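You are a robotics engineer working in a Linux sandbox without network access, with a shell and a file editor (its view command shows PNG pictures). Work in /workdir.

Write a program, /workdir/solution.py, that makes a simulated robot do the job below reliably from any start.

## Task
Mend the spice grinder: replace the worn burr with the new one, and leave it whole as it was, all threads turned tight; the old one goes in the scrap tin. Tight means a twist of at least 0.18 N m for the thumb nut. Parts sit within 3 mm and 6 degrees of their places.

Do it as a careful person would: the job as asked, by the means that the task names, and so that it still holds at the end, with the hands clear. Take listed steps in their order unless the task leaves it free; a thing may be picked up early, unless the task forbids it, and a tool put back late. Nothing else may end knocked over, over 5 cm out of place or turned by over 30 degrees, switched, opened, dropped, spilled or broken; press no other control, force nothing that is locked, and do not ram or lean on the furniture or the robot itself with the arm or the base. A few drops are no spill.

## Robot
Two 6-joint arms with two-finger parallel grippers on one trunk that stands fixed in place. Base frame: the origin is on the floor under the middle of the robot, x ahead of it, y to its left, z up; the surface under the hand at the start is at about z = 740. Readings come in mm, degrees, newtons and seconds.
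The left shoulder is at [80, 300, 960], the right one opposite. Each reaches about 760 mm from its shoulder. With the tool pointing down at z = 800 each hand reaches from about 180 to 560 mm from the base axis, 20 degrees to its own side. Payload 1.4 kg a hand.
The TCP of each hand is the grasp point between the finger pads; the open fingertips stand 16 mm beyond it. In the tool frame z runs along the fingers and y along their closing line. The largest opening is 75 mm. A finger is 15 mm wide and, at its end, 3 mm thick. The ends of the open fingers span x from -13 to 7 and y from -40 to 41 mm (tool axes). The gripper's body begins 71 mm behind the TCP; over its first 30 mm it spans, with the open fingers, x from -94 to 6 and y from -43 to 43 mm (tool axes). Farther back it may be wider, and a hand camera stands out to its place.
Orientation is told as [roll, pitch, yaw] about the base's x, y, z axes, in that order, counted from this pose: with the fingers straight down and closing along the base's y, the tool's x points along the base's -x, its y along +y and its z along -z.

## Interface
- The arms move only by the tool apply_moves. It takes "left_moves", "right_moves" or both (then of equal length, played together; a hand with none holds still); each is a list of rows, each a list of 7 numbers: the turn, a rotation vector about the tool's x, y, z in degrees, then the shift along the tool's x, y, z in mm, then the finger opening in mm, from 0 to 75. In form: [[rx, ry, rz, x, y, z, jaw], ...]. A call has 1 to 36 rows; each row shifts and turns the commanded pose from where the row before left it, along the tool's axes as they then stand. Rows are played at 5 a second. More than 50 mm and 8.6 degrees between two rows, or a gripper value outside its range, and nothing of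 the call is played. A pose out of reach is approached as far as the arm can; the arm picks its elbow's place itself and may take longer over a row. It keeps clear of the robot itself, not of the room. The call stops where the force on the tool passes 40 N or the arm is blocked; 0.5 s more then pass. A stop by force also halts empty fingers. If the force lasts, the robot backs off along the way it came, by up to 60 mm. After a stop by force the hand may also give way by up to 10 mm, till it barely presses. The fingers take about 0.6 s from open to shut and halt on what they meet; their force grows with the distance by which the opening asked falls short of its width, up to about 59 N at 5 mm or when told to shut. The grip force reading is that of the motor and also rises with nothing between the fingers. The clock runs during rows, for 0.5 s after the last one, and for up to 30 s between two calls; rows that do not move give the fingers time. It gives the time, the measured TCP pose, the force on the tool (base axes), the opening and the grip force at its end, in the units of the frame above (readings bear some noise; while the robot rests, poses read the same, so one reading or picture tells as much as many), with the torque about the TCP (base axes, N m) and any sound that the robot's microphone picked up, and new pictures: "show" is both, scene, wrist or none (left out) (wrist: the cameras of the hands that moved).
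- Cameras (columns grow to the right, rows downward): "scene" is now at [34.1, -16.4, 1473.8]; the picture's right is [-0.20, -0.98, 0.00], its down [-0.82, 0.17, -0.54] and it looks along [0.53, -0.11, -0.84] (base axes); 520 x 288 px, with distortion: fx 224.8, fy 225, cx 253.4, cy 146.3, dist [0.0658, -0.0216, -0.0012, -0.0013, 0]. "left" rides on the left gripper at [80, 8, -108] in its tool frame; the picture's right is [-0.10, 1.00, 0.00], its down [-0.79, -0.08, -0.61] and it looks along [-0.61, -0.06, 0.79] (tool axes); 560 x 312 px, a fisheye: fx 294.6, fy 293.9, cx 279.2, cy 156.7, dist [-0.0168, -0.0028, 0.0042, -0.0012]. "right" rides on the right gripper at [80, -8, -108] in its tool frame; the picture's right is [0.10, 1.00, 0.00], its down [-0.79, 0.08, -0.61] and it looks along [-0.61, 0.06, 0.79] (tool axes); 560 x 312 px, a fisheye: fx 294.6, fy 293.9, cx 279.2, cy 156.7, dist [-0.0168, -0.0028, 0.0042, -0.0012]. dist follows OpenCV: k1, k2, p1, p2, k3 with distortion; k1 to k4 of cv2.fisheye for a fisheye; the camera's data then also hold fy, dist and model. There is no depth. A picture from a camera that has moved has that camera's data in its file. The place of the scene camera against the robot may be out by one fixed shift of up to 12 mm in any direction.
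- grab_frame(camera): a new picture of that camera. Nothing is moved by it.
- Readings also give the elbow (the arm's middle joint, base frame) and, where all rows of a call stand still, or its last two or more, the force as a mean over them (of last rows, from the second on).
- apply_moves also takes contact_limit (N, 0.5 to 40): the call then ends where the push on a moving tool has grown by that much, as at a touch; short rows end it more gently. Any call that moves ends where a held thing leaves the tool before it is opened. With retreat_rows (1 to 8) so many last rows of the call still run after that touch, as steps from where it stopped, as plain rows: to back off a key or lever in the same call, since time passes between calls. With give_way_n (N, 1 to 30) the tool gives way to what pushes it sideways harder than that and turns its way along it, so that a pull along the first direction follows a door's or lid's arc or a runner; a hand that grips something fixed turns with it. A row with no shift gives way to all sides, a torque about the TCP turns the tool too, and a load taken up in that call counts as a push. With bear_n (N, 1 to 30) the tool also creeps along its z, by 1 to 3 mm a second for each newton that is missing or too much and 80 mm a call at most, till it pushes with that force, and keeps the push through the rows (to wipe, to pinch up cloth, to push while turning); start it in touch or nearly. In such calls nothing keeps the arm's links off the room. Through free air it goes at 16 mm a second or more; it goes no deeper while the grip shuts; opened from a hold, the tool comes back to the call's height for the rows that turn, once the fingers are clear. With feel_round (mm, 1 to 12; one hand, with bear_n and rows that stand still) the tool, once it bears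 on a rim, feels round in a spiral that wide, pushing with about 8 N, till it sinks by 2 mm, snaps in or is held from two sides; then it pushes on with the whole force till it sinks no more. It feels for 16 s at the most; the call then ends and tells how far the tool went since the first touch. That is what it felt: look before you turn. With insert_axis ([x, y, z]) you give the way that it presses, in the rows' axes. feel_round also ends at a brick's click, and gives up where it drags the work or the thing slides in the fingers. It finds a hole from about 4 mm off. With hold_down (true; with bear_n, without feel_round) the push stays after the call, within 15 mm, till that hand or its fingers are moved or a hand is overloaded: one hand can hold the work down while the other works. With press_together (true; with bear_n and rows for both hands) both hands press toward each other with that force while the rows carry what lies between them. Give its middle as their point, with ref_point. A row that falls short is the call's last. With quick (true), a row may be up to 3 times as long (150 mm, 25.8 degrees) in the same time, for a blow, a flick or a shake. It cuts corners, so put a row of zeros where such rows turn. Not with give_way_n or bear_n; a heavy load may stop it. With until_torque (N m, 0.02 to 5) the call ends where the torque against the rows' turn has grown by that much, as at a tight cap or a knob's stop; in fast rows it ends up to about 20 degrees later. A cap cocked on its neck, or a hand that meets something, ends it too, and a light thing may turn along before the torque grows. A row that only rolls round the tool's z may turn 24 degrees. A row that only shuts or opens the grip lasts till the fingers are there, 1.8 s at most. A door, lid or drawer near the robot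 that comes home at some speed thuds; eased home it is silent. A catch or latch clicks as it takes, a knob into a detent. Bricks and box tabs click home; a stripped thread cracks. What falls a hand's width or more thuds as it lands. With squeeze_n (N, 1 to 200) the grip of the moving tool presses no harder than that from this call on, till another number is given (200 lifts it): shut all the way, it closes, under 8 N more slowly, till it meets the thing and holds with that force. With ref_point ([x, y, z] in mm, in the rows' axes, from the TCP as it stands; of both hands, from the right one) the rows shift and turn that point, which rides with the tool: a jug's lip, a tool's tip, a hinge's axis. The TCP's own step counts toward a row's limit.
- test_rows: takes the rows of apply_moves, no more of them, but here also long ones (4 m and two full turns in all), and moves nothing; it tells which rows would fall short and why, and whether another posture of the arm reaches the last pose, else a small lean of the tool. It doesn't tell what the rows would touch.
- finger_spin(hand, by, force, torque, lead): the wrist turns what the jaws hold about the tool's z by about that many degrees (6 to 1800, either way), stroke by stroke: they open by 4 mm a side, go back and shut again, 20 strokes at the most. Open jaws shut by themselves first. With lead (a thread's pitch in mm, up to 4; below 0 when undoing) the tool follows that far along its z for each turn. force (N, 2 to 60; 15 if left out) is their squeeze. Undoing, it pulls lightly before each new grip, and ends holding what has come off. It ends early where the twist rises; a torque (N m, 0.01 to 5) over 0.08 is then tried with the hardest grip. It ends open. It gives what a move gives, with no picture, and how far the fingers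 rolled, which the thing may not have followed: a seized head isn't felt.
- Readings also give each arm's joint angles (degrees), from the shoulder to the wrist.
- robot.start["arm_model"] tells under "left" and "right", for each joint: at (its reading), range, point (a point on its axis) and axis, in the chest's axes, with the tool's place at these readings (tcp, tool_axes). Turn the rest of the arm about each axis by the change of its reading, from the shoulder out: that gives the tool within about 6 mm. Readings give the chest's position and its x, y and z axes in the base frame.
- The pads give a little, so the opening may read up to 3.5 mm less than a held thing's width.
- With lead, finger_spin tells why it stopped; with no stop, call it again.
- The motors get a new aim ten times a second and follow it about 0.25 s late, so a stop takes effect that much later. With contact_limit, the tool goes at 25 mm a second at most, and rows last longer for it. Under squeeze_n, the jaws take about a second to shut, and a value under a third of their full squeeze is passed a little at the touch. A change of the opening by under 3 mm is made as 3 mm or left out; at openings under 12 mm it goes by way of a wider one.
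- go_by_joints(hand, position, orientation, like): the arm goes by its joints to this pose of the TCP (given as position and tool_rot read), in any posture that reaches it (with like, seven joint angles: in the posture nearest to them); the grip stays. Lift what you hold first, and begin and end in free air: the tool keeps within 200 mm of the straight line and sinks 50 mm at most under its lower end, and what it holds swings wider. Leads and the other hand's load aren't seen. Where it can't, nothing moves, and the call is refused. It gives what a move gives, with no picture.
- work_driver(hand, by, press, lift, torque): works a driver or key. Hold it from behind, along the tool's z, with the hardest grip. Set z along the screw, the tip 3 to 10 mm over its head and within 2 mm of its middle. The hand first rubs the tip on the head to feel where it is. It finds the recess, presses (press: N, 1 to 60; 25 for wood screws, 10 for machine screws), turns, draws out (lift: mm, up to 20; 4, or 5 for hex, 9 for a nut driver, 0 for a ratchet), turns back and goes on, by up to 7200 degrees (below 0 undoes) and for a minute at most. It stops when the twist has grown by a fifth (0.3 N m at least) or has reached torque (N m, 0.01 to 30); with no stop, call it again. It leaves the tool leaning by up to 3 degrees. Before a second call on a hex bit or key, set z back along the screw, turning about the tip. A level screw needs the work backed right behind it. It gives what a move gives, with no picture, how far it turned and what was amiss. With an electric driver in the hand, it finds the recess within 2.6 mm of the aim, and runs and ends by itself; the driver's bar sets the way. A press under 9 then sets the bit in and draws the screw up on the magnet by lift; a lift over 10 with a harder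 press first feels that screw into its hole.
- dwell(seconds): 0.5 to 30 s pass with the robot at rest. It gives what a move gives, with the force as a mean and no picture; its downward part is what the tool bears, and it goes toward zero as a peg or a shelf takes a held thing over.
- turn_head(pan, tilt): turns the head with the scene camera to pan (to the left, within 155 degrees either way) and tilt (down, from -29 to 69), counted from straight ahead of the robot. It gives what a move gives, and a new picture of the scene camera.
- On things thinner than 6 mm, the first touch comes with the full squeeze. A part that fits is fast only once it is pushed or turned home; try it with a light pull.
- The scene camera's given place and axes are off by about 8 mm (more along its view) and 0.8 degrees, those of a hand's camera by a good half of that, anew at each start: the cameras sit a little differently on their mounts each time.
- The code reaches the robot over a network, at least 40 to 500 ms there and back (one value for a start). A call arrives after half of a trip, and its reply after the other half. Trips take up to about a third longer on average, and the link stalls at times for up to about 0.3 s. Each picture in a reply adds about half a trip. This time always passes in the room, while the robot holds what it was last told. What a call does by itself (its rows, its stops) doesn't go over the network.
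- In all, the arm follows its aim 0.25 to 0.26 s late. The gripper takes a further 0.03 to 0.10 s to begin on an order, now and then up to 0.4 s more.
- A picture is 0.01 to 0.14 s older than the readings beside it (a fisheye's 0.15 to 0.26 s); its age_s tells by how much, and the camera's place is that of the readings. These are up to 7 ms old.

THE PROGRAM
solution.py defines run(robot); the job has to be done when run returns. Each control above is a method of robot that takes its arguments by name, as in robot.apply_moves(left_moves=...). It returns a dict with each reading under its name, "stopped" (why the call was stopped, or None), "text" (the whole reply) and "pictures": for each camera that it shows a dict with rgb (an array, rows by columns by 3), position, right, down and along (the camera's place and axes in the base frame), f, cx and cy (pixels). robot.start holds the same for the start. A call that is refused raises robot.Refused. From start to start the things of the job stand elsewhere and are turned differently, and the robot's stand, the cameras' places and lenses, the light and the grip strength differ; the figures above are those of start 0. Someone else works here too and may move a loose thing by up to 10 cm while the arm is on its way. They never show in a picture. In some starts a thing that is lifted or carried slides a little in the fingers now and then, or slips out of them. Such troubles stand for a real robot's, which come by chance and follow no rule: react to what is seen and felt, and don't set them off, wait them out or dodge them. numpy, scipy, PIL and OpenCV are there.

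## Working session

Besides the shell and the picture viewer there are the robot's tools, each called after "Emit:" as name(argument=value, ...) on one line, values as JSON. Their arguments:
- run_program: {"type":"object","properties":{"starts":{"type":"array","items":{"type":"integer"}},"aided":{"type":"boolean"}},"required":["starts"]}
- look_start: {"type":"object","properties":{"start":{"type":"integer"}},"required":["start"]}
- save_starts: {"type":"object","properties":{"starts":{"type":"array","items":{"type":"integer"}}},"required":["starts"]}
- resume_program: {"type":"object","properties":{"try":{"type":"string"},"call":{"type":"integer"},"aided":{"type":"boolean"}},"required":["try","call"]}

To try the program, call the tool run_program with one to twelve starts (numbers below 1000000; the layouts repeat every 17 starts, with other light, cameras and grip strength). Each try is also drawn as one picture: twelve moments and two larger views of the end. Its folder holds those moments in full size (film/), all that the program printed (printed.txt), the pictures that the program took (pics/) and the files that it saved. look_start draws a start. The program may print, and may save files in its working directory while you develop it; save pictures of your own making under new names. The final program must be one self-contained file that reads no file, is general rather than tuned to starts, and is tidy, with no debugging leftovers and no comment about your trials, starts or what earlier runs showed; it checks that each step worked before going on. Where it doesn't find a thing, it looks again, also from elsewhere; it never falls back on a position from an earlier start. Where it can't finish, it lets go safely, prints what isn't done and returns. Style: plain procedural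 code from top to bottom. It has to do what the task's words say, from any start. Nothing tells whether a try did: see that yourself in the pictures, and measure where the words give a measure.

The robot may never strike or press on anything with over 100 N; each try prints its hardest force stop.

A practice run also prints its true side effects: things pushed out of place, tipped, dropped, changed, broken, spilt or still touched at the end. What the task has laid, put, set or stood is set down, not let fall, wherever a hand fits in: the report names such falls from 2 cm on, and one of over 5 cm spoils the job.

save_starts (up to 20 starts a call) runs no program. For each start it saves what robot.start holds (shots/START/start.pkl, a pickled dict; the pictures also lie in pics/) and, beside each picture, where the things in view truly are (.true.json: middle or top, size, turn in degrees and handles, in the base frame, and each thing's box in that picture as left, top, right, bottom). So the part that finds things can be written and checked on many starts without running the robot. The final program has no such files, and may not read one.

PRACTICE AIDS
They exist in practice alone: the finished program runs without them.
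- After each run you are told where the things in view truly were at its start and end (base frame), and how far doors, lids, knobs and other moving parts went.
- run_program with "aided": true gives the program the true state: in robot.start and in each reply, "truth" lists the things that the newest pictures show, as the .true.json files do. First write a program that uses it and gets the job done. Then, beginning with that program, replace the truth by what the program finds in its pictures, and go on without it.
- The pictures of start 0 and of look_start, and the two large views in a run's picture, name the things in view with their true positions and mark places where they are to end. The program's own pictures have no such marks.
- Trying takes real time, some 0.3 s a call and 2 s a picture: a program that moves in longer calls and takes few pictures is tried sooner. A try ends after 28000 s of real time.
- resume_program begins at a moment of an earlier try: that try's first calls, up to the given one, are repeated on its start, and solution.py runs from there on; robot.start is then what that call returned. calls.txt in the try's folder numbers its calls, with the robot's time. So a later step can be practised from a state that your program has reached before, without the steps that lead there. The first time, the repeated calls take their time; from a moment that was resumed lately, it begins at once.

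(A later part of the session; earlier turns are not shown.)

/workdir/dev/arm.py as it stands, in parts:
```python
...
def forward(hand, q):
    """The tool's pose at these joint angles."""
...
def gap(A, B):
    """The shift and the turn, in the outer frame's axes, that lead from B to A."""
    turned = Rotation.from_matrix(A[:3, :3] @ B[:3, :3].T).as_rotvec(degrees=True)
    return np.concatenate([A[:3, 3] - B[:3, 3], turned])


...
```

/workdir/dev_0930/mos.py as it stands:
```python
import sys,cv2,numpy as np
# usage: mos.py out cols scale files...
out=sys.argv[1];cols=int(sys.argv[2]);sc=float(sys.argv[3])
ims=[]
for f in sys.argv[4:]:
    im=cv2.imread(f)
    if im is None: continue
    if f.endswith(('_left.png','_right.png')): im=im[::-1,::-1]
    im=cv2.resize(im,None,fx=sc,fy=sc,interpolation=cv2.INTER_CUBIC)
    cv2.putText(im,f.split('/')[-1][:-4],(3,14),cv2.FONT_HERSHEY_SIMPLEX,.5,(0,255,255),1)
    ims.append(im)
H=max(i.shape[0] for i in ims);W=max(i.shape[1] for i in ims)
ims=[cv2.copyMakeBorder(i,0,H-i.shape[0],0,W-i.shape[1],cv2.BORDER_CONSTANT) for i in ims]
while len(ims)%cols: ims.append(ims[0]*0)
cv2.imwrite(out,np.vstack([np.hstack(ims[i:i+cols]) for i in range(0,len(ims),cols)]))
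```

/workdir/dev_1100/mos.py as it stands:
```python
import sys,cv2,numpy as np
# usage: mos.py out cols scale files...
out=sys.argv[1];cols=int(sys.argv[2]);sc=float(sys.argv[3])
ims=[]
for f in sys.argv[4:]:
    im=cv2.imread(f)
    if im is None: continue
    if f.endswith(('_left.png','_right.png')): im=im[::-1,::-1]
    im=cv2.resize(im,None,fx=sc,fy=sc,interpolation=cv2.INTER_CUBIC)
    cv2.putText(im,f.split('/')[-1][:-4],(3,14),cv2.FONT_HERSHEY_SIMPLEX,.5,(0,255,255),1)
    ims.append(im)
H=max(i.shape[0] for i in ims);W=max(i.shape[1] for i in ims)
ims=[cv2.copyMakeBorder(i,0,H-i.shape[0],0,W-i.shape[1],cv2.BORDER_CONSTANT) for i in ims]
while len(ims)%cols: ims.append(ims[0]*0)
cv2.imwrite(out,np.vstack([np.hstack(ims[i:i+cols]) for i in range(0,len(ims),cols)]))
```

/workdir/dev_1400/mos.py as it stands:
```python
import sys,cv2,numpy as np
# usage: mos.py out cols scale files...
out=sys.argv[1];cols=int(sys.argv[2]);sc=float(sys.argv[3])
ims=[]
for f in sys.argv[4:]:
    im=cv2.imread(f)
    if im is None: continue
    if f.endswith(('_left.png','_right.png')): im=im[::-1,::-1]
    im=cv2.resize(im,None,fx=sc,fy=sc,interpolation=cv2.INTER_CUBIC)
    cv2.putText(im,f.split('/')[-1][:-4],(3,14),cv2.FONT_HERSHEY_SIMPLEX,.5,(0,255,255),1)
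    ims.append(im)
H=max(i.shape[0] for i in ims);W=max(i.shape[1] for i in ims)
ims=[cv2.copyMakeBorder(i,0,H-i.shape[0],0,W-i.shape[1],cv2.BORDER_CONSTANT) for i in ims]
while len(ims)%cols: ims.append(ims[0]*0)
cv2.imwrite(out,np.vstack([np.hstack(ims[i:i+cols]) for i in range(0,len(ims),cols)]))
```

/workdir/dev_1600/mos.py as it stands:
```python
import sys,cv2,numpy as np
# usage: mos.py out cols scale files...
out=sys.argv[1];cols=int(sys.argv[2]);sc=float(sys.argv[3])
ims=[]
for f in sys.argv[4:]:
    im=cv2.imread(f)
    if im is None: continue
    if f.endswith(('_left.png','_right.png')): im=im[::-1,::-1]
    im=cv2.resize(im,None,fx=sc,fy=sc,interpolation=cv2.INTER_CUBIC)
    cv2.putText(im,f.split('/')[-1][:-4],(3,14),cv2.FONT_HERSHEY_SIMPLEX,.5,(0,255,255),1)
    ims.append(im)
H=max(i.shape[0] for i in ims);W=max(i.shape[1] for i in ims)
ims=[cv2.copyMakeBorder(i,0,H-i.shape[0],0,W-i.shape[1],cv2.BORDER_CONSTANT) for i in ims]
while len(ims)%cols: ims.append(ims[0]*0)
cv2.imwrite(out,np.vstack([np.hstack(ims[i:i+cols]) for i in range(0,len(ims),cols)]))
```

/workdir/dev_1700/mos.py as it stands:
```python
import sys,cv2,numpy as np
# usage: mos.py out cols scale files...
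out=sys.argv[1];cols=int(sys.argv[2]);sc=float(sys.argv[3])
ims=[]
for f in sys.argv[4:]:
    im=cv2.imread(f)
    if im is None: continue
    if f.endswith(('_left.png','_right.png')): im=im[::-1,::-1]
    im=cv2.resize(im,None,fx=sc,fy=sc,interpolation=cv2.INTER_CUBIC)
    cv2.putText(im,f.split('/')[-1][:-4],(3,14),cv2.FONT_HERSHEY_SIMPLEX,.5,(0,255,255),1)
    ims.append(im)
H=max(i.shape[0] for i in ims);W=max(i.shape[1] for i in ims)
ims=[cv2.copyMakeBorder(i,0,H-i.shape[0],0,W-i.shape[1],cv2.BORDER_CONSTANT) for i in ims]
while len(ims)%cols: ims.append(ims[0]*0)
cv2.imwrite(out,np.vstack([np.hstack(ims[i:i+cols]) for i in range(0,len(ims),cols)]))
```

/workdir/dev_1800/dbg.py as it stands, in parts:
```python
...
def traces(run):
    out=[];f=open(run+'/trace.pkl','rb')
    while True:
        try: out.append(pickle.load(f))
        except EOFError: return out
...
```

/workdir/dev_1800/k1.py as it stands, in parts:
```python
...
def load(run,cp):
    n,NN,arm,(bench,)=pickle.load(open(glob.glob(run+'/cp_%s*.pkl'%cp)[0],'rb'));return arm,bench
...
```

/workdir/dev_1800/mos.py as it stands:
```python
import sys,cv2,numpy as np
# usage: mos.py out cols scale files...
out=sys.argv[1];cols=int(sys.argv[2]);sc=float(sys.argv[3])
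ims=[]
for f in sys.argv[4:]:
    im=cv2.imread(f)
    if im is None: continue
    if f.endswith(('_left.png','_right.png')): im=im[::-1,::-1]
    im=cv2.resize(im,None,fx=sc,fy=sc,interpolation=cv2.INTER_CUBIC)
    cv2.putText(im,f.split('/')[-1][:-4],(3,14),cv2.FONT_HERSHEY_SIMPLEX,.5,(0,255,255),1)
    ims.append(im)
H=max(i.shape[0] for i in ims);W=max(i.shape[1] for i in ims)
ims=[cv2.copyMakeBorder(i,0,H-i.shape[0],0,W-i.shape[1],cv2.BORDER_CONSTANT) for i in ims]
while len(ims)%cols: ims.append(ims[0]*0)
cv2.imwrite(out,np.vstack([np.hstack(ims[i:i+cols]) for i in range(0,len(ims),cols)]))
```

```bash
cd /workdir; python3 - <<'E'
import sys,glob;sys.path.insert(0,'/workdir/dev')
import dbg,numpy as np
np.set_printoptions(precision=1,suppress=True,linewidth=200)
for run in ('031_start202','031_start204','021_start79','021_start81','019_start62','017_start30'):
    tr=dbg.traces('/workdir/runs/'+run);n=0
    for i,r in enumerate(tr):
        if 'out of reach' in r['text']:
            n+=1
            if n>2: break
            print(run,i,[l[55:] for l in r['text'].split('\n') if 'out of' in l], 'stopped' in r['text'])
            for s in tr[i-1:i+5]:
                print('   t',s['t'],'rows',len(s['rows']),'moving' if np.abs(np.array(s['rows'])[:,:6]).max()>1e-3 else 'still ','qc-q',s['qc']-s['q'],'q',s['q'])
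E
sed -n '305,340p' runs/031_start202/log.txt | cut -c1-160
```

```text
031_start202 137 ["an: row 1 (row 1: the arm can't take that pose from this posture; short by 0.0 mm and 3.0 degrees)"] False
   t 465.9 rows 3 moving qc-q [ 0.1 -2.   1.  -2.1  0.5 -0.6] q [11.2 21.6 71.2 58.7 89.2 -0.2]
   t 467.8 rows 2 still  qc-q [ 0.1 -2.2  0.9 -2.6  0.4 -0.6] q [11.2 21.7 71.3 59.2 89.2 -0.2]
   t 468.9 rows 3 still  qc-q [0. 0. 0. 0. 0. 0.] q [11.2 21.7 71.3 59.2 89.2 -0.2]
   t 470.1 rows 3 still  qc-q [ 0.  0. -0.  0.  0.  0.] q [11.2 21.7 71.3 59.2 89.2 -0.2]
   t 473.1 rows 12 moving qc-q [ 0.6 -1.6  3.9 -1.9  0.   0.4] q [39.1 19.6 78.3 81.8 91.  -2. ]
   t 476.1 rows 12 moving qc-q [ 0.3  0.2  4.1 -3.  -0.6  1. ] q [14.3 20.3 78.8 80.6 89.6  0.4]
031_start204 88 ["an: row 1 (row 1: the arm can't take that pose from this posture; short by 0.0 mm and 6.0 degrees)"] False
   t 367.2 rows 2 moving qc-q [-0.5 -2.  -2.8 -1.  -1.   0.5] q [ -0.5  26.5  83.5  75.2  61.1 -87.6]
   t 368.7 rows 2 still  qc-q [-0.5 -2.  -2.9 -1.2 -1.1  0.6] q [ -0.4  26.5  83.5  75.4  61.2 -87.7]
   t 369.9 rows 3 still  qc-q [-0. -0.  0. -0.  0. -0.] q [ -0.4  26.5  83.5  75.4  61.2 -87.7]
   t 371.8 rows 6 moving qc-q [-0.5 -6.5 12.3 -6.8 -0.7 -0.9] q [ -0.7  24.5  69.5  83.9  60.5 -87.9]
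   t 373.2 rows 33 moving qc-q [ 13.9   0.4  16.8  -7.1  58.2 168.3] q [ -0.5  26.   61.9  87.3  61.8 -83.2]
   t 374.5 rows 3 still  qc-q [ 0.   0.  -0.1  0.1 -0.  -0.2] q [ -0.5  26.   62.   87.2  61.8 -83. ]
031_start204 91 ['an: row 1 (row 1: joint 4 at its end (1 is at the shoulder); short by 8.0 mm and 3.0 degrees)'] False
   t 371.8 rows 6 moving qc-q [-0.5 -6.5 12.3 -6.8 -0.7 -0.9] q [ -0.7  24.5  69.5  83.9  60.5 -87.9]
   t 373.2 rows 33 moving qc-q [ 13.9   0.4  16.8  -7.1  58.2 168.3] q [ -0.5  26.   61.9  87.3  61.8 -83.2]
   t 374.5 rows 3 still  qc-q [ 0.   0.  -0.1  0.1 -0.  -0.2] q [ -0.5  26.   62.   87.2  61.8 -83. ]
   t 375.7 rows 3 still  qc-q [ 0.  -0.  -0.   0.  -0.  -0.2] q [ -0.5  26.   61.9  87.3  61.8 -83. ]
   t 382.5 rows 30 moving qc-q [ 0.4 -0.8  0.9 -1.1  0.5  0.4] q [ 13.7  25.1  79.6  79.8 120.8  86. ]
   t 385.4 rows 8 moving qc-q [ 0.3  0.2  0.8 -1.  -0.8 -1.1] q [ 13.9  27.   82.9  76.2 120.7  86.2]
021_start79 115 ["an: row 17 (row 17: the arm would meet the robot's body; short by 3.0 mm and 5.0 degrees)"] False
   t 431.8 rows 12 moving qc-q [ 0.3 -1.3  0.6 -1.   0.8  0.7] q [63.8 35.8 95.3 27.9 89.7 -2.9]
   t 439.5 rows 30 moving qc-q [  5.5  15.8 -15.7  10.8  12.  -27.4] q [ 74.   58.9  61.   57.4 110.  -54.2]
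   t 440.7 rows 3 still  qc-q [-0.  -0.   0.1 -0.2 -0.   0.1] q [ 74.   59.   60.9  57.5 110.  -54.3]
   t 442.3 rows 5 moving qc-q [-0.1 -2.  -1.1  1.2 -0.3  0.3] q [ 74.1  56.8  56.7  63.7 110.3 -54.5]
   t 443.5 rows 14 moving qc-q [  4.5  16.2  -8.6   2.5  10.1 -23.7] q [ 75.   58.5  53.9  65.7 112.  -57.9]
   t 444.7 rows 3 still  qc-q [ 0.  -0.   0.1 -0.2 -0.   0.1] q [ 75.   58.5  53.8  65.8 112.  -58. ]
021_start79 118 ["an: row 2 (row 2: the arm would meet the robot's body; short by 18.0 mm and 6.0 degrees)"] False
   t 442.3 rows 5 moving qc-q [-0.1 -2.  -1.1  1.2 -0.3  0.3] q [ 74.1  56.8  56.7  63.7 110.3 -54.5]
   t 443.5 rows 14 moving qc-q [  4.5  16.2  -8.6   2.5  10.1 -23.7] q [ 75.   58.5  53.9  65.7 112.  -57.9]
   t 444.7 rows 3 still  qc-q [ 0.  -0.   0.1 -0.2 -0.   0.1] q [ 75.   58.5  53.8  65.8 112.  -58. ]
   t 446.3 rows 5 moving qc-q [ 0.1 -1.7 -1.9  1.2 -0.1  0.5] q [ 74.9  57.5  47.7  73.1 112.1 -58.3]
   t 447.7 rows 11 moving qc-q [  3.5  12.4  -1.6  -3.1   6.6 -15.8] q [ 76.   62.3  46.9  71.3 115.5 -65.8]
   t 448.9 rows 3 still  qc-q [-0.   0.1 -0.2  0.2 -0.1  0.3] q [ 76.   62.2  47.1  71.1 115.6 -66.1]
021_start81 164 ["an: row 5 (row 5: the arm would meet the robot's body; short by 18.0 mm and 0.0 degrees)"] False
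   t 559.2 rows 36 moving qc-q [ 0.9 -1.5  0.5 -2.   2.2 -1.9] q [ 61.8  13.6 149.2 -23.9 132.7 -71.7]
   t 560.8 rows 10 moving qc-q [ 0.5  6.7 -1.2 -6.8  1.7 -0.2] q [ 63.   31.4 152.1 -48.  136.5 -80.1]
   t 562.0 rows 3 still  qc-q [ 0.  -0.   0.   0.2 -0.1  0. ] q [ 63.   31.4 152.1 -48.3 136.5 -80.2]
   t 563.6 rows 5 moving qc-q [-0.2 -1.9 -0.1  2.1 -0.5  0.3] q [ 63.2  18.4 151.9 -37.1 137.  -80.4]
   t 567.5 rows 10 moving qc-q [-0.3  5.5 -0.4 -4.7  0.3  0.9] q [ 63.2  32.6 151.4 -50.1 137.9 -80. ]
   t 568.6 rows 3 still  qc-q [-0.   0.   0.3  0.4 -0.3  0. ] q [ 63.2  32.6 151.1 -50.6 138.2 -80. ]
021_start81 167 ["an: row 4 (row 4: the arm would meet the robot's body; short by 7.0 mm and 0.0 degrees)"] False
   t 563.6 rows 5 moving qc-q [-0.2 -1.9 -0.1  2.1 -0.5  0.3] q [ 63.2  18.4 151.9 -37.1 137.  -80.4]
   t 567.5 rows 10 moving qc-q [-0.3  5.5 -0.4 -4.7  0.3  0.9] q [ 63.2  32.6 151.4 -50.1 137.9 -80. ]
   t 568.6 rows 3 still  qc-q [-0.   0.   0.3  0.4 -0.3  0. ] q [ 63.2  32.6 151.1 -50.6 138.2 -80. ]
   t 570.2 rows 5 moving qc-q [-0.2 -1.2 -0.3  2.4 -0.9 -0. ] q [ 63.4  19.1 151.3 -40.  138.7 -80. ]
   t 574.3 rows 10 moving qc-q [-0.4  6.   1.1 -4.5 -1.9  0.2] q [ 63.3  32.1 151.6 -50.3 138.8 -79.3]
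   t 575.5 rows 3 still  qc-q [ 0.   0.   0.   0.2 -0.  -0. ] q [ 63.3  32.1 151.5 -50.5 138.8 -79.3]
019_start62 187 ["an: row 5 (row 5: the arm would meet the robot's body; short by 5.0 mm and 5.0 degrees)"] False
   t 731.8 rows 17 moving qc-q [-0.1  0.2  0.8 -1.1  0.5  0.9] q [ 18.4 -27.2 144.5  52.9 109.3  58.2]
   t 733.8 rows 23 moving qc-q [-33.9   0.3   0.5  -1.1 -30.7 -94.3] q [  8.2 -27.2 144.8  52.8 100.5  31.7]
   t 735.1 rows 3 still  qc-q [-0.   0.  -0.  -0.   0.1  0.5] q [  8.2 -27.3 144.8  52.8 100.4  31.3]
   t 736.8 rows 5 moving qc-q [ 0.1  0.6 -1.5  0.7  0.2  0.8] q [  8.1 -29.5 137.1  62.5 100.3  30.9]
   t 741.1 rows 18 moving qc-q [-0.3  1.8 -2.4  1.2 -0.4 -0.5] q [40.7 18.5 84.3 78.4 89.4 -2.4]
   t 744.5 rows 12 moving qc-q [-0.6  1.7 -2.1  1.1  0.6  0.8] q [15.  18.9 82.7 79.1 89.9 -2.2]
019_start62 214 ["an: row 5 (row 5: the arm would meet the robot's body; short by 4.0 mm and 4.0 degrees)"] False
   t 934.7 rows 17 moving qc-q [-0.2  1.  -0.5 -0.2  1.3  2.1] q [ 19.5 -28.5 144.6  53.2 109.1  57.5]
   t 936.7 rows 23 moving qc-q [-34.2   1.8  -0.4  -0.3 -29.9 -92.7] q [  9.3 -27.8 144.6  53.2 100.4  30.9]
   t 938.0 rows 3 still  qc-q [ 0.1 -0.   0.  -0.   0.1  0.4] q [  9.2 -27.8 144.6  53.2 100.3  30.6]
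   t 939.6 rows 5 moving qc-q [ 0.4 -0.8 -1.1  1.4  0.3  1. ] q [  8.9 -27.7 135.1  63.1 100.1  30. ]
   t 943.8 rows 17 moving qc-q [-0.1  1.1 -1.4  0.7 -0.   0. ] q [40.4 20.1 82.  79.7 89.8 -1.8]
   t 947.2 rows 12 moving qc-q [-0.2 -1.5  0.4 -0.  -0.1  0.1] q [14.8 19.8 82.7 78.6 89.8 -2.2]
017_start30 20 ['an: row 5 (row 5: the arm would meet the other arm; short by 6.0 mm and 0.0 degrees)'] False
   t 83.4 rows 36 moving qc-q [-0.6 12.3 -7.2 -4.2 -0.5 -0.8] q [ 58.5  61.1  45.4  42.3 125.2  44.6]
   t 85.0 rows 10 moving qc-q [-0.2  2.2  0.5 -1.6 -0.6 -0.8] q [ 58.   71.1  37.6  39.7 125.3  44.7]
   t 86.2 rows 3 still  qc-q [ 0.   0.1 -0.3  0.6  0.1  0.1] q [ 58.   71.1  37.9  39.1 125.2  44.6]
   t 87.7 rows 5 moving qc-q [ 0.1  0.5 -2.3  2.4  0.1  0. ] q [ 58.   71.4  31.7  45.4 125.2  44.7]
   t 92.2 rows 19 moving qc-q [ 0.  -2.7  0.2  1.4 -0.9  0.3] q [40.4 20.2 77.2 83.6 91.6  1.5]
   t 95.5 rows 12 moving qc-q [-0.2 -3.5  0.1  1.3 -1.1  1.2] q [15.6 19.4 75.3 84.5 91.6  2.5]
TROUBLE 467.8 ("right hand out of reach, approached as far as the arm can: row 1 (row 1: the arm can't take that pose from this posture; short by 0.0 mm and 3.0
  travel 20 980 0 [ 297.47 -100.74  980.  ] 1 7 1
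  travel 20 980 0 [ 359.44 -219.77  980.  ] 1 7 1
  travel 20 980 0 [ 365.29 -353.83  980.  ] 1 6 1
  travel 20 980 0 [ 322.89 -464.27  980.  ] 1 6 1
    try 0.48 -> share 0.76 all 0.77 [ 527.78 -186.87  762.31] [0.89 0.29 0.35]
    try 0.24 -> share 0.77 all 0.77 [ 527.96 -186.93  762.16] [0.89 0.29 0.35]
    try 0.21 -> share 0.40 all 0.37 [ 816.8  -303.94  812.12] [-0.38  0.16 -0.91]
    try 0.19 -> share 0.34 all 0.45 [ 587.38 -154.48  763.64] [-0.71 -0.63  0.32]
    try 0.16 -> share 0.29 all 0.28 [ 768.16 -316.31  764.8 ] [0.9  0.27 0.33]
    try 0.15 -> share 0.33 all 0.46 [ 541.19 -176.31  809.91] [ 0.48  0.07 -0.88]
    try 0.13 -> share 0.36 all 0.33 [ 814.86 -286.65  810.36] [-0.3  -0.33 -0.89]
    try 0.11 -> share 0.32 all 0.44 [ 543.47 -183.61  810.18] [ 0.42  0.24 -0.88]
    try 0.10 -> share 0.28 all 0.29 [ 801.95 -284.07  811.1 ] [-0.15 -0.43 -0.89]
    try 0.09 -> share 0.17 all 0.23 [ 501.94 -186.08  883.17] [ 0.23 -0.43 -0.87]
    try 0.08 -> share 0.28 all 0.28 [ 800.85 -280.34  809.27] [-0.13 -0.48 -0.87]
    try 0.08 -> share 0.34 all 0.47 [ 541.05 -174.98  809.87] [ 0.48  0.03 -0.88]
  recognise hopper 0.77 [ 527.78 -186.87  762.31] [0.89 0.29 0.35] 18
  travel 20 970 0 [ 493.45 -140.6   910.44] 1 14 4
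  travel 20 930 0 [ 455.08 -251.73  910.44] 2 11 2
  travel 20 930 0 [ 488.94 -188.27  910.44] 2 7 2
    try 0.04 -> share 0.25 all 0.12 [ 555.67 -249.96  840.09] [0.94 0.12 0.31]
    try 0.04 -> share 0.19 all 0.05 [ 533.58 -211.33  766.63] [ 0.85 -0.45  0.29]
    try 0.03 -> share 0.29 all 0.17 [ 565.52 -233.9   835.66] [ 0.93 -0.01  0.38]
    try 0.03 -> share 0.33 all 0.12 [ 545.39 -166.34  766.88] [ 0.25 -0.92  0.31]
    try 0.02 -> share 0.42 all 0.12 [ 554.81 -203.24  764.75] [-0.08  0.94  0.33]
    try 0.02 -> share 0.20 all 0.11 [ 564.87 -233.68  838.04] [ 0.93 -0.18  0.34]
    try 0.02 -> share 0.32 all 0.10 [ 537.02 -207.16  765.05] [0.72 0.61 0.32]
    try 0.02 -> share 0.28 all 0.10 [ 546.51 -226.73  766.52] [0.44 0.85 0.3 ]
    try 0.02 -> share 0.21 all 0.11 [ 567.51 -269.    841.32] [0.81 0.53 0.27]
    try 0.01 -> share 0.29 all 0.10 [ 583.34 -243.86  809.04] [-0.32  0.36 -0.87]
    try 0.01 -> share 0.24 all 0.10 [ 560.47 -280.04  840.63] [0.68 0.65 0.32]
    try 0.01 -> share 0.21 all 0.06 [ 522.98 -211.67  766.68] [0.92 0.27 0.3 ]
  recognise hopper 0.17 [ 565.52 -233.9   835.66] [ 0.93 -0.01  0.38] -1
    try 0.21 -> share 0.40 all 0.37 [ 816.8  -303.94  812.12] [-0.38  0.16 -0.91]
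    try 0.16 -> share 0.29 all 0.28 [ 768.16 -316.31  764.8 ] [0.9  0.27 0.33]
```

```bash
cd /workdir; python3 - <<'E'
import sys,glob;sys.path.insert(0,'/workdir/dev')
import dbg,numpy as np
from arm import forward,gap
np.set_printoptions(precision=1,suppress=True,linewidth=200)
for run,a,b in (('031_start204',82,95),('031_start202',135,146)):
    tr=dbg.traces('/workdir/runs/'+run)
    for s in tr[a:b]:
        print('t',s['t'],'rows',len(s['rows']),'moving' if np.abs(np.array(s['rows'])[:,:6]).max()>1e-3 else 'still ','cmd-meas',gap(forward('right',s['qc']),forward('right',s['q'])),'meas',forward('right',s['q'])[:3,3],'F',s['F1'],'w',s['w'],'SHORT' if 'out of reach' in s['text'] else '')
    print()
# releases in earlier runs: gap before and after, and whether the arm moved
rows=[]
for run in sorted(glob.glob('/workdir/runs/02[01]_start*')+glob.glob('/workdir/runs/031_start*')):
    try: tr=dbg.traces(run)
    except Exception: continue
    for p,s in zip(tr,tr[1:]):
        if p['rows'][-1][6]==0 and s['rows'][0][6]>0 and np.abs(np.array(s['rows'])[:,:6]).max()<1e-3 and 'stopped' not in p['text']:
            g0=gap(forward('right',p['qc']),forward('right',p['q']));g1=gap(forward('right',s['qc']),forward('right',s['q']))
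            rows.append((run[-12:],np.linalg.norm(g0[:3]),np.linalg.norm(g0[3:]),np.linalg.norm(g1[:3]),np.linalg.norm(g1[3:]),np.linalg.norm((g0-g1)[:3]),'out of reach' in s['text']))
for tag in ('020','021','031'):
    R=[r for r in rows if tag+'_' in r[0]];print(tag,len(R))
    for r in sorted(R,key=lambda r:-r[2])[:7]: print('  ',r[0],np.array(r[1:6]),r[6])
E
```

```text
t 352.5 rows 26 moving cmd-meas [ 1.8 -0.6 -1.  -0.7 -0.2 -0.1] meas [ 423.3 -257.7  929.7] F [-3.4, -2.6, -0.9] w 39.1 
t 354.5 rows 1 still  cmd-meas [ 1.7 -0.5 -1.  -0.7 -0.2 -0.1] meas [ 423.4 -257.8  929.7] F [-3.9, -2.0, -0.9] w 24.8 
t 359.8 rows 23 moving cmd-meas [ 1.8 -0.   2.6  1.1 -0.5  0.6] meas [ 424.6 -261.1  928.9] F [-5.2, 2.3, 1.0] w 24.8 
t 362.0 rows 7 moving cmd-meas [ 3.3 -0.3 19.4  1.  -2.6  0.1] meas [ 423.8 -260.9  929. ] F [-3.6, 2.5, -6.8] w 24.8 
t 365.5 rows 11 moving cmd-meas [ 3.4 -0.3 25.8  1.  -2.6 -0. ] meas [ 423.5 -260.9  929.3] F [-6.3, 2.8, -11.5] w 24.8 
t 367.2 rows 2 moving cmd-meas [17.5 -0.3 24.5  0.9 -5.5 -1. ] meas [ 425.4 -261.1  929.1] F [-8.4, 2.0, -9.9] w 24.8 
t 368.7 rows 2 still  cmd-meas [18.5 -0.6 24.7  1.  -5.7 -1.2] meas [ 424.4 -260.8  928.9] F [-2.0, 1.0, 0.0] w 38.8 SHORT
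t 369.9 rows 3 still  cmd-meas [-0.1  0.  -0.   0.  -0.  -0. ] meas [ 424.5 -260.8  928.9] F [-1.8, -0.4, -1.5] w 38.8 
t 371.8 rows 6 moving cmd-meas [-19.8  -0.7 -13.6   0.6  -1.5   0.3] meas [ 445.9 -261.4 1002.9] F [-2.1, 0.6, -2.8] w 38.8 
t 373.2 rows 33 moving cmd-meas [ -29.4    3.7  -73.6   -8.4   -2.3 -155.5] meas [ 453.7 -263.2 1025.4] F [-7.4, -0.1, -3.2] w 46.8 SHORT
t 374.5 rows 3 still  cmd-meas [ 0.2  0.   0.2 -0.  -0.1  0.2] meas [ 453.5 -263.2 1025.2] F [-6.9, 0.3, -3.9] w 46.8 
t 375.7 rows 3 still  cmd-meas [ 0.1  0.   0.1 -0.  -0.1  0.2] meas [ 453.6 -263.2 1025.3] F [-6.9, -0.1, -4.5] w 46.8 
t 382.5 rows 30 moving cmd-meas [ 1.   1.2  1.1 -0.2 -1.2  0.1] meas [ 423.6 -260.1  956.8] F [2.8, 1.4, 1.9] w 46.8 

t 463.9 rows 3 moving cmd-meas [ 8.2 -0.1 -2.7 -0.4 -1.4 -0.7] meas [ 524.3 -273.4  996.2] F [-0.3, 0.9, -0.7] w 19.0 
t 465.9 rows 3 moving cmd-meas [ 2.9 -0.3 12.  -0.1 -3.2  0.4] meas [ 492.3 -212.5 1021.7] F [6.1, 1.7, 1.0] w 19.0 
t 467.8 rows 2 still  cmd-meas [ 5.4 -0.2 14.4  0.1 -4.   0.4] meas [ 489.8 -212.6 1019.3] F [0.7, -0.6, 1.1] w 25.1 SHORT
t 468.9 rows 3 still  cmd-meas [0. 0. 0. 0. 0. 0.] meas [ 489.8 -212.6 1019.3] F [0.0, 0.0, 0.8] w 25.1 
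t 470.1 rows 3 still  cmd-meas [ 0.   0.1 -0.  -0.   0.  -0. ] meas [ 489.8 -212.7 1019.3] F [0.5, -0.4, 0.5] w 25.1 
t 473.1 rows 12 moving cmd-meas [-8.2 -2.2 -7.3 -0.3  0.3  0.2] meas [ 308.5 -103.5  994.2] F [3.9, 3.4, 0.8] w 25.1 
t 476.1 rows 12 moving cmd-meas [ -4.9   3.2 -18.1   0.2   1.4  -0.6] meas [ 370.  -219.5  987.5] F [2.0, 1.3, 1.8] w 25.1 
t 479.0 rows 11 moving cmd-meas [ -8.2   1.  -17.6  -0.2   2.2  -0.1] meas [ 368.2 -352.   983.8] F [0.8, 0.0, 1.0] w 25.1 
t 481.9 rows 11 moving cmd-meas [ -6.4   2.1 -10.5  -0.4  -0.    0.4] meas [ 327.2 -460.6  979.8] F [3.5, -2.5, 1.3] w 25.1 
t 500.6 rows 22 moving cmd-meas [ -7.4  -0.7 -26.   -0.9   1.3  -0.8] meas [ 492.9 -142.3  908.2] F [1.7, 0.0, 0.9] w 25.1 
t 505.1 rows 19 moving cmd-meas [ -7.7   1.6 -22.4   0.3   1.3   0.6] meas [ 450.8 -252.3  905.3] F [0.8, 0.5, 2.0] w 25.1 

020 452
   /020_start69 [28.1  4.6 13.8  1.8 14.4] False
   /020_start65 [24.1  4.6 12.5  2.4 11.8] False
   /020_start74 [31.8  4.6 24.2  3.7  7.7] False
   /020_start65 [17.9  4.3 11.7  1.9  6.7] False
   /020_start72 [10.6  3.2  6.9  1.6  7.9] False
   /020_start64 [10.6  2.9  9.9  1.6  1.1] False
   /020_start70 [5.5 2.9 7.7 1.1 2.6] False
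021 406
   /021_start82 [27.7  4.9 15.4  2.6 12.5] False
   /021_start87 [8.  3.4 8.1 1.4 1.4] False
   /021_start87 [18.9  3.3  7.2  0.8 11.9] False
   /021_start80 [2.5 2.9 2.8 1.2 0.8] False
   /021_start82 [7.7 2.8 7.9 1.9 0.3] False
   /021_start85 [13.1  2.8  6.5  1.5  7.1] False
   /021_start76 [16.1  2.8  9.7  1.4  8.8] False
031 451
   031_start204 [30.1  5.7 30.9  5.9  1.1] True
   031_start203 [25.2  4.5 11.8  2.2 13.6] False
   031_start207 [25.1  4.3 20.1  2.7  6.4] False
   031_start206 [18.3  3.8  5.1  1.2 13.5] False
   031_start208 [17.5  3.8 10.3  2.1  7.4] False
   031_start208 [14.9  3.7  3.8  1.  11.4] False
   031_start207 [8.5 3.5 9.6 1.5 1.9] False
```

```bash
cd /workdir; grep -v "^    try" runs/031_start202/log.txt | sed -n '/MISCHIEF/,$p' | sed -n '13,60p' | cut -c1-170; python3 - <<'E'
import sys,glob;sys.path.insert(0,'/workdir/dev')
import dbg,numpy as np
from arm import forward,gap
np.set_printoptions(precision=1,suppress=True,linewidth=200)
tr=dbg.traces('/workdir/runs/031_start202')
for s in tr[146:175]:
    if np.abs(np.array(s['rows'])[:,:6]).max()>1e-3: print('t',s['t'],'rows',len(s['rows']),'cmd-meas',gap(forward('right',s['qc']),forward('right',s['q'])),'meas',forward('right',s['q'])[:3,3],'q',s['q'])
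E
```

```text
  recognise hopper 0.37 [ 816.8  -303.94  812.12] [-0.38  0.16 -0.91] -200
  recognise hopper 0.26 [ 503.43 -187.07  884.28] [-0.03 -0.43 -0.9 ] -92
TROUBLE 508.7 ('there is no clear way for the hand',)
  travel 20 946 0 [ 297.47 -100.74  980.  ] 1 7 1
  travel 20 977 0 [ 359.44 -219.77  980.  ] 1 7 1
  travel 20 980 0 [ 365.29 -353.83  980.  ] 1 6 1
  travel 20 975 0 [ 322.89 -464.27  980.  ] 1 6 1
  recognise hopper 0.79 [ 527.3  -187.36  763.88] [0.9  0.31 0.32] 19
  travel 20 991 0 [ 493.26 -140.24  911.26] 3 14 5
  travel 20 923 0 [ 454.99 -251.4   911.26] 2 11 2
  travel 20 931 0 [ 488.8  -187.92  911.26] 2 7 2
  recognise hopper 0.15 [ 564.22 -244.21  839.38] [0.95 0.03 0.32] 2
  recognise hopper 0.36 [ 810.68 -297.    812.95] [-0.4   0.06 -0.91] -186
  recognise hopper 0.29 [ 458.58 -210.87  833.24] [0.91 0.15 0.38] 9
TROUBLE 580.0 ('there is no clear way for the hand',)
  travel 20 948 0 [ 297.47 -100.74  980.  ] 1 7 1
  travel 20 978 0 [ 359.44 -219.77  980.  ] 1 7 1
  travel 20 980 0 [ 365.29 -353.83  980.  ] 1 6 1
  travel 20 978 0 [ 322.89 -464.27  980.  ] 1 6 1
  recognise hopper 0.79 [ 527.05 -186.51  762.43] [0.9  0.3  0.32] 18
  travel 20 989 0 [ 493.23 -140.06  909.8 ] 3 14 5
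  travel 20 924 0 [ 455.   -251.23  909.8 ] 2 11 2
  travel 20 949 0 [ 488.78 -187.73  909.8 ] 3 7 3
  recognise hopper 0.15 [ 536.49 -185.94  766.38] [ 0.93 -0.21  0.3 ] -13
  recognise hopper 0.38 [ 823.66 -289.4   809.94] [-0.48 -0.04 -0.88] -177
  recognise hopper 0.28 [ 457.67 -210.06  832.94] [0.92 0.15 0.37] 9
TROUBLE 650.1 ('there is no clear way for the hand',)
  travel 20 947 0 [ 297.47 -100.74  980.  ] 1 7 1
  travel 20 978 0 [ 359.44 -219.77  980.  ] 1 7 1
  travel 20 980 0 [ 365.29 -353.83  980.  ] 1 6 1
  travel 20 977 0 [ 322.89 -464.27  980.  ] 1 6 1
  recognise hopper 0.77 [ 527.12 -186.9   763.37] [0.9  0.3  0.32] 19
  travel 20 990 0 [ 493.   -140.08  910.95] 3 14 5
  travel 20 925 0 [ 454.79 -251.26  910.95] 2 11 2
  travel 20 950 0 [ 488.56 -187.75  910.95] 3 7 3
  recognise hopper 0.17 [ 566.11 -254.2   840.02] [0.94 0.15 0.31] 10
  recognise hopper 0.38 [ 818.7  -289.88  809.67] [-0.51 -0.06 -0.86] -175
  recognise hopper 0.29 [ 453.36 -215.97  838.31] [0.92 0.21 0.32] 13
TROUBLE 722.0 ('there is no clear way for the hand',)
  travel 20 948 0 [ 297.47 -100.74  980.  ] 1 7 1
  travel 20 979 0 [ 359.44 -219.77  980.  ] 1 7 1
  travel 20 979 0 [ 365.29 -353.83  980.  ] 1 6 1
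  travel 20 978 0 [ 322.89 -464.27  980.  ] 1 6 1
  recognise hopper 0.78 [ 526.54 -187.53  763.66] [0.9  0.3  0.32] 19
  travel 20 991 0 [ 492.74 -140.89  911.03] 3 14 5
  travel 20 926 0 [ 454.35 -252.01  911.03] 2 11 2
  travel 20 931 0 [ 488.22 -188.56  911.03] 2 7 2
  recognise hopper 0.15 [ 561.37 -211.16  766.81] [0.04 0.96 0.29] 88
t 508.7 rows 14 cmd-meas [ -5.6   1.7 -23.5  -0.6   1.2  -0.5] meas [ 488.4 -190.4  901.8] q [14.4 31.1 82.5 47.2 90.1 -0. ]
t 541.1 rows 5 cmd-meas [-4.   2.2 -2.8 -0.1 -0.7 -0.4] meas [ 492.2 -189.5  941.5] q [14.4 30.9 73.7 56.  90.1  0.1]
t 544.1 rows 12 cmd-meas [-7.2 -2.  -7.7 -0.3  0.2  0.5] meas [ 301.2 -108.4  976.3] q [39.  20.4 81.9 80.6 90.6 -1.3]
t 547.2 rows 12 cmd-meas [-4.8  3.3 -5.7  0.8 -0.5 -0.5] meas [ 364.3 -223.   982. ] q [14.2 20.9 79.7 81.3 90.1  0.2]
t 550.0 rows 11 cmd-meas [ -5.9   2.8 -10.4   0.2  -0.2  -0.2] meas [ 367.  -350.4  974.4] q [-9.7 20.8 81.7 80.1 89.6  1.1]
t 553.0 rows 11 cmd-meas [-6.2  2.6 -7.8 -0.6  0.3  0.5] meas [ 318.9 -456.4  974.2] q [-31.2  20.4  82.6  81.3  90.1   0.4]
t 572.1 rows 25 cmd-meas [ -5.3   0.  -18.7  -0.6   0.7  -0.5] meas [ 493.4 -140.5  899.1] q [ 22.3  39.4  69.2  58.8 106.2  45.3]
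t 576.5 rows 18 cmd-meas [ -7.5   2.9 -21.4   0.3   1.2   0.8] meas [ 454.  -253.6  908.7] q [  0.1  10.4 114.3  23.8  66.5 -31. ]
t 580.0 rows 14 cmd-meas [ -7.2   1.9 -24.   -0.5   1.6  -0.7] meas [ 489.2 -189.5  904.4] q [14.6 30.9 82.2 47.4 90.3 -0.4]
t 611.1 rows 5 cmd-meas [-5.1  3.  -2.7  0.  -0.5 -0.5] meas [ 491.6 -189.4  943.6] q [14.5 30.8 73.5 56.4 90.2 -0.2]
t 614.1 rows 12 cmd-meas [-9.8  0.7 -7.8  0.3  0.9  0.4] meas [ 300.2 -108.6  977.1] q [38.9 20.3 81.9 80.9 90.2 -1.4]
t 617.1 rows 12 cmd-meas [-1.7  5.3 -4.4  1.  -1.1 -0.6] meas [ 365.9 -222.8  980.4] q [14.2 20.5 80.4 80.3 90.1  0.2]
t 620.0 rows 11 cmd-meas [-6.9  5.  -9.2  0.3  0.4 -0.2] meas [ 360.6 -350.2  977.2] q [-9.8 20.6 81.6 81.7 89.7  1.1]
t 622.9 rows 11 cmd-meas [ -3.6   1.1 -10.   -0.7  -0.1   0.5] meas [ 325.1 -458.4  976.2] q [-30.9  20.2  82.1  80.2  90.1   0.8]
t 641.8 rows 25 cmd-meas [ -6.   -0.1 -21.5  -0.7   0.9  -1. ] meas [ 491.8 -140.1  900. ] q [ 22.4  39.3  69.3  59.  106.1  44.6]
t 646.1 rows 18 cmd-meas [ -7.6   3.  -21.6   0.5   1.4   0.7] meas [ 452.7 -253.2  904.9] q [  0.2  10.7 114.8  23.3  66.7 -30.7]
t 650.1 rows 16 cmd-meas [ -7.    1.8 -24.   -0.6   1.6  -0.6] meas [ 489.4 -189.2  902.5] q [14.5 31.  82.4 47.  90.1  0. ]
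t 682.4 rows 5 cmd-meas [-4.4  2.6 -3.1 -0.  -0.4 -0.5] meas [ 491.9 -188.7  942.3] q [14.5 30.8 73.7 56.  90.1  0.1]
t 685.4 rows 12 cmd-meas [-8.6 -2.  -7.7 -0.4  0.5  0.4] meas [ 301.6 -108.4  976.9] q [39.  20.4 81.7 80.8 90.7 -1.3]
t 688.5 rows 12 cmd-meas [-4.2  4.  -4.5  0.9 -0.5 -0.5] meas [ 362.7 -223.4  981. ] q [14.2 20.6 80.3 81.2 90.1  0.3]
t 691.3 rows 11 cmd-meas [-5.4  3.7 -9.8  0.1 -0.1  0.1] meas [ 365.5 -350.6  975.9] q [-9.9 20.7 81.6 80.6 89.4  1.1]
t 694.2 rows 11 cmd-meas [-7.4  3.4 -9.1 -0.5  0.8  0.6] meas [ 321.1 -456.6  977. ] q [-31.1  20.3  82.   81.4  89.9   0.5]
t 713.8 rows 25 cmd-meas [ -6.2  -0.6 -21.8  -0.7   0.9  -0.7] meas [ 492.2 -139.3  900.9] q [ 22.4  39.3  69.1  59.1 106.1  45. ]
t 718.1 rows 18 cmd-meas [ -8.    2.6 -21.7   0.3   1.3   0.8] meas [ 452.7 -253.2  906. ] q [  0.2  10.5 114.9  23.3  66.5 -30.8]
t 722.0 rows 16 cmd-meas [ -7.    2.8 -23.6  -0.8   1.4  -0.7] meas [ 489.3 -190.4  903.4] q [14.3 31.  82.3 47.3 89.8 -0.5]
```

```bash
cd /workdir; python3 - <<'E'
import pickle,glob
fs=sorted(glob.glob('/workdir/runs/031_start202/v*.pkl'))
for f in fs[60:70]:
    v=pickle.load(open(f,'rb'));print(f[-8:],v['t'],[(x['centre'],x['yaw'],x['tilt']) for x in v['truth'] or [] if 'hopper' in x['name'] and 'centre' in x])
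E
R=runs/031_start202; python3 dev/mos.py /tmp/m.png 3 0.9 $R/v062_right.png $R/v063_right.png $R/v064_right.png $R/v065_right.png $R/v066_right.png $R/v067_right.png
```

```text
v061.pkl 473.1 [([562.0, -177.0, 776.0], -60.0, 72)]
v062.pkl 476.1 [([562.0, -177.0, 776.0], -60.0, 72)]
v063.pkl 479.0 [([562.0, -177.0, 776.0], -60.0, 72)]
v064.pkl 481.9 [([562.0, -177.0, 776.0], -60.0, 72)]
v065.pkl 500.6 [([562.0, -177.0, 776.0], -60.0, 72)]
v066.pkl 505.1 [([562.0, -177.0, 776.0], -60.0, 72)]
v067.pkl 508.7 [([562.0, -177.0, 776.0], -60.0, 72)]
v068.pkl 544.1 [([562.0, -177.0, 776.0], -60.0, 72)]
v069.pkl 547.2 [([562.0, -177.0, 776.0], -60.0, 72)]
v070.pkl 550.0 [([562.0, -177.0, 776.0], -60.0, 72)]
```

View /tmp/m.png

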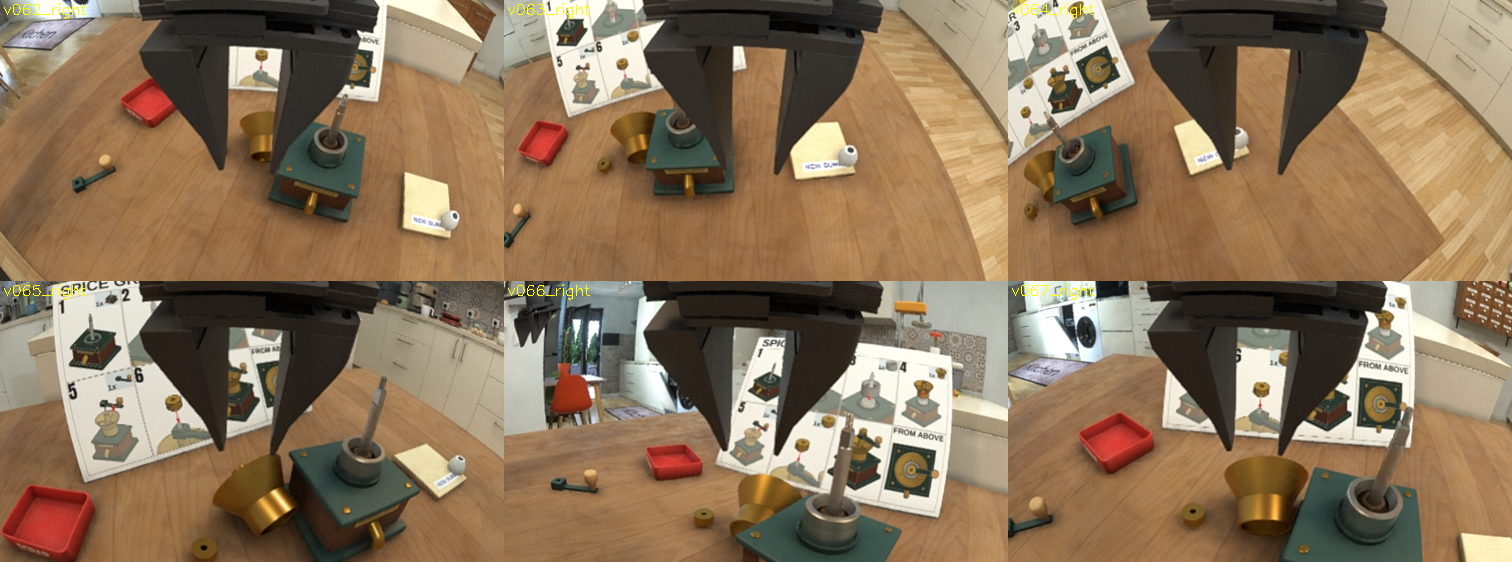

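```bash
cd /workdir
sed -n '/^def likely_spots/,$p' dev/find.py; for s in 201 204 200; do echo "== $s"; grep -h "MISCHIEF\|dropped\|TROUBLE\|pouring" runs/031_start$s/log.txt | sed -e 's/ F \[.*T \[[^]]*\]//' | cut -c1-210 | head -14; done
```

```text
def likely_spots(shape, views, maps):
    """The places on the table where the views agree on a patch of the shape's colours and size, the best first."""
    size = np.ptp(corners(shape), axis=0)
    uvs = [pixels_of(view, TABLE_GRID + [0, 0, size[2] / 2]) for view in views]
    like, clear = (sum(pick(pair[k], uv) for pair, uv in zip(maps, uvs)) for k in (0, 1))
    above, width = like / np.maximum(clear, min(len(views), 1.5)), size[:2].min() / 5
    patch = cv2.GaussianBlur(above, (0, 0), 0.3 * width) - cv2.GaussianBlur(above, (0, 0), 0.9 * width)
    peaks = np.flatnonzero((patch == cv2.dilate(patch, np.ones((7, 7)))) & (patch > 0.02))
    return list(TABLE_GRID.reshape(-1, 3)[peaks[np.argsort(-patch.ravel()[peaks])]])


def resting_turns(name):
    """The orientations in which a thing may be met."""
    yaws = [turn("z", yaw) for yaw in range(0, 360, 15)]
    if name == "crank":
        return [yaw @ turn("xy", rest) for rest in CRANK_RESTS for yaw in yaws]
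    if name in RESTS:
        return [yaw @ turn("y", tilt) for tilt in RESTS[name] for yaw in (yaws if tilt % 180 else yaws[:1])]
    return yaws if name == "grinder" else yaws[:12]


def best_pose(shape, turns, spots, views, maps, spread):
    """Tries the shape in each orientation round each spot. Gives the pose that fits best, and how well from 0 to 1."""
    points, tried = corners(shape), []
    steps = np.linspace(-1, 1, 13) * (12 + 0.15 * np.ptp(points, axis=0).max())
    shifts = np.array([(x, y, 0) for x in steps for y in steps])
    for spot in spots:
        placed = []
        for R in turns:
            low, high = (points @ R.T).min(0), (points @ R.T).max(0)
            T = frame(spot - [(low[0] + high[0]) / 2, (low[1] + high[1]) / 2, low[2]], R)
            match = colour_match(shape, T, views, maps, shifts)
            if match.max() > 0.05:
                T = frame(shifts[match.argmax()]) @ T
                placed.append((match.max() * edge_match(shape, T, views) ** 2, T))
        tried += [(promise * 0.8 ** rank, T) for rank, (promise, T) in enumerate(sorted(placed, key=lambda one: -one[0]))]
    fits = [(np.eye(4), 0.0)]
    for first, T in sorted(tried, key=lambda one: -one[0])[:12]:
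        pivot = apply(T, points.mean(0))
        T = refine(shape, T, spread, views, pivot)[0]
        counts = [len(visible(shape, T, view)) for view in views]
        share = sum(count * refine(shape, T, doubt(2.5, 1), [view], pivot)[1] for view, count in zip(views, counts)) / (sum(counts) + 1)
        fits.append((T, np.sqrt(share * max(colour_match(shape, T, views, maps)[0], 0))))
        log("    try %.2f -> share %.2f all %.2f" % (first, share, fits[-1][1]), T[:3, 3], T[:3, 2])
    return max(fits, key=lambda fit: fit[1])
== 201
MISCHIEF 02 crank 6 18 [412.33 -36.72 944.57]
433.6 dropped w 0.0 22.7  base [494, -136, 828] y-121 t0 | crank [358, -92, 751] y-95 t89
TROUBLE 433.6 ('the arm was stopped (mischief)',)
TROUBLE 772.8 ('stopped in row 3 (right hand): the held thing left the tool; the commanded pose is now the measured one',)
TROUBLE 945.6 ('the crank is not where it was', 'crank')
TROUBLE 1041.9 ('stopped in row 8 (right hand): the held thing left the tool; the commanded pose is now the measured one',)
MISCHIEF 10 nut 15 16 [ 501.83 -138.69  951.13]
1100.3 dropped w 0.0 0.0  base [494, -136, 828] y-121 t0 | nut [1022, -269, 753] y-177 t90
TROUBLE 1100.3 ('the arm was stopped (mischief)',)
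  pouring [398.26 -18.61 824.08] -78 6 105
TROUBLE 1450.6 ('the nut stays in the hopper',)
  pouring [398.26 -18.61 824.08] -78 6 105
TROUBLE 1675.5 ('the nut stays in the hopper',)
  pouring [398.26 -18.61 824.08] -78 6 105
== 204
TROUBLE 368.7 ("right hand out of reach, approached as far as the arm can: row 1 (row 1: the arm can't take that pose from this posture; short by 0.0 mm and 6.0 degrees)",)
TROUBLE 373.2 ('right hand out of reach, approached as far as the arm can: row 1 (row 1: joint 4 at its end (1 is at the shoulder); short by 8.0 mm and 3.0 degrees)',)
MISCHIEF 05 worn burr 15 21 [496.87  62.29 903.89]
578.8 dropped w 0.0 19.2  base [418, -255, 828] y-116 t0 | worn burr [532, 128, 758] y-63 t118
TROUBLE 578.8 ('the arm was stopped (mischief)',)
TROUBLE 814.6 ('not to be found: worn burr',)
TROUBLE 1053.2 ('not to be found: worn burr',)
TROUBLE 1317.2 ('not to be found: worn burr',)
TROUBLE 1585.7 ('not to be found: worn burr',)
TROUBLE 1848.2 ('not to be found: worn burr',)
TROUBLE 2112.8 ('not to be found: worn burr',)
== 200
MISCHIEF 01 nut 1 21 [ 497.02 -109.72  957.82]
434.7 dropped w 0.0 0.1  base [488, -109, 828] y-121 t0 | nut [493, -112, 920] y-42 t0
TROUBLE 434.7 ('the arm was stopped (mischief)',)
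MISCHIEF 08 hopper 10 16 [392.21 -57.49 947.41]
844.7 dropped w 0.0 45.7  base [488, -109, 828] y-121 t0 | hopper [606, 114, 776] y-101 t72
TROUBLE 844.7 ('the arm was stopped (mischief)',)
TROUBLE 889.7 ('the hopper lies out of reach', 'hopper')
TROUBLE 945.6 ('the hopper lies out of reach', 'hopper')
TROUBLE 992.5 ('the hopper lies out of reach', 'hopper')
TROUBLE 1047.8 ('the hopper lies out of reach', 'hopper')
TROUBLE 1104.5 ('the hopper lies out of reach', 'hopper')
TROUBLE 1153.8 ('the hopper lies out of reach', 'hopper')
```

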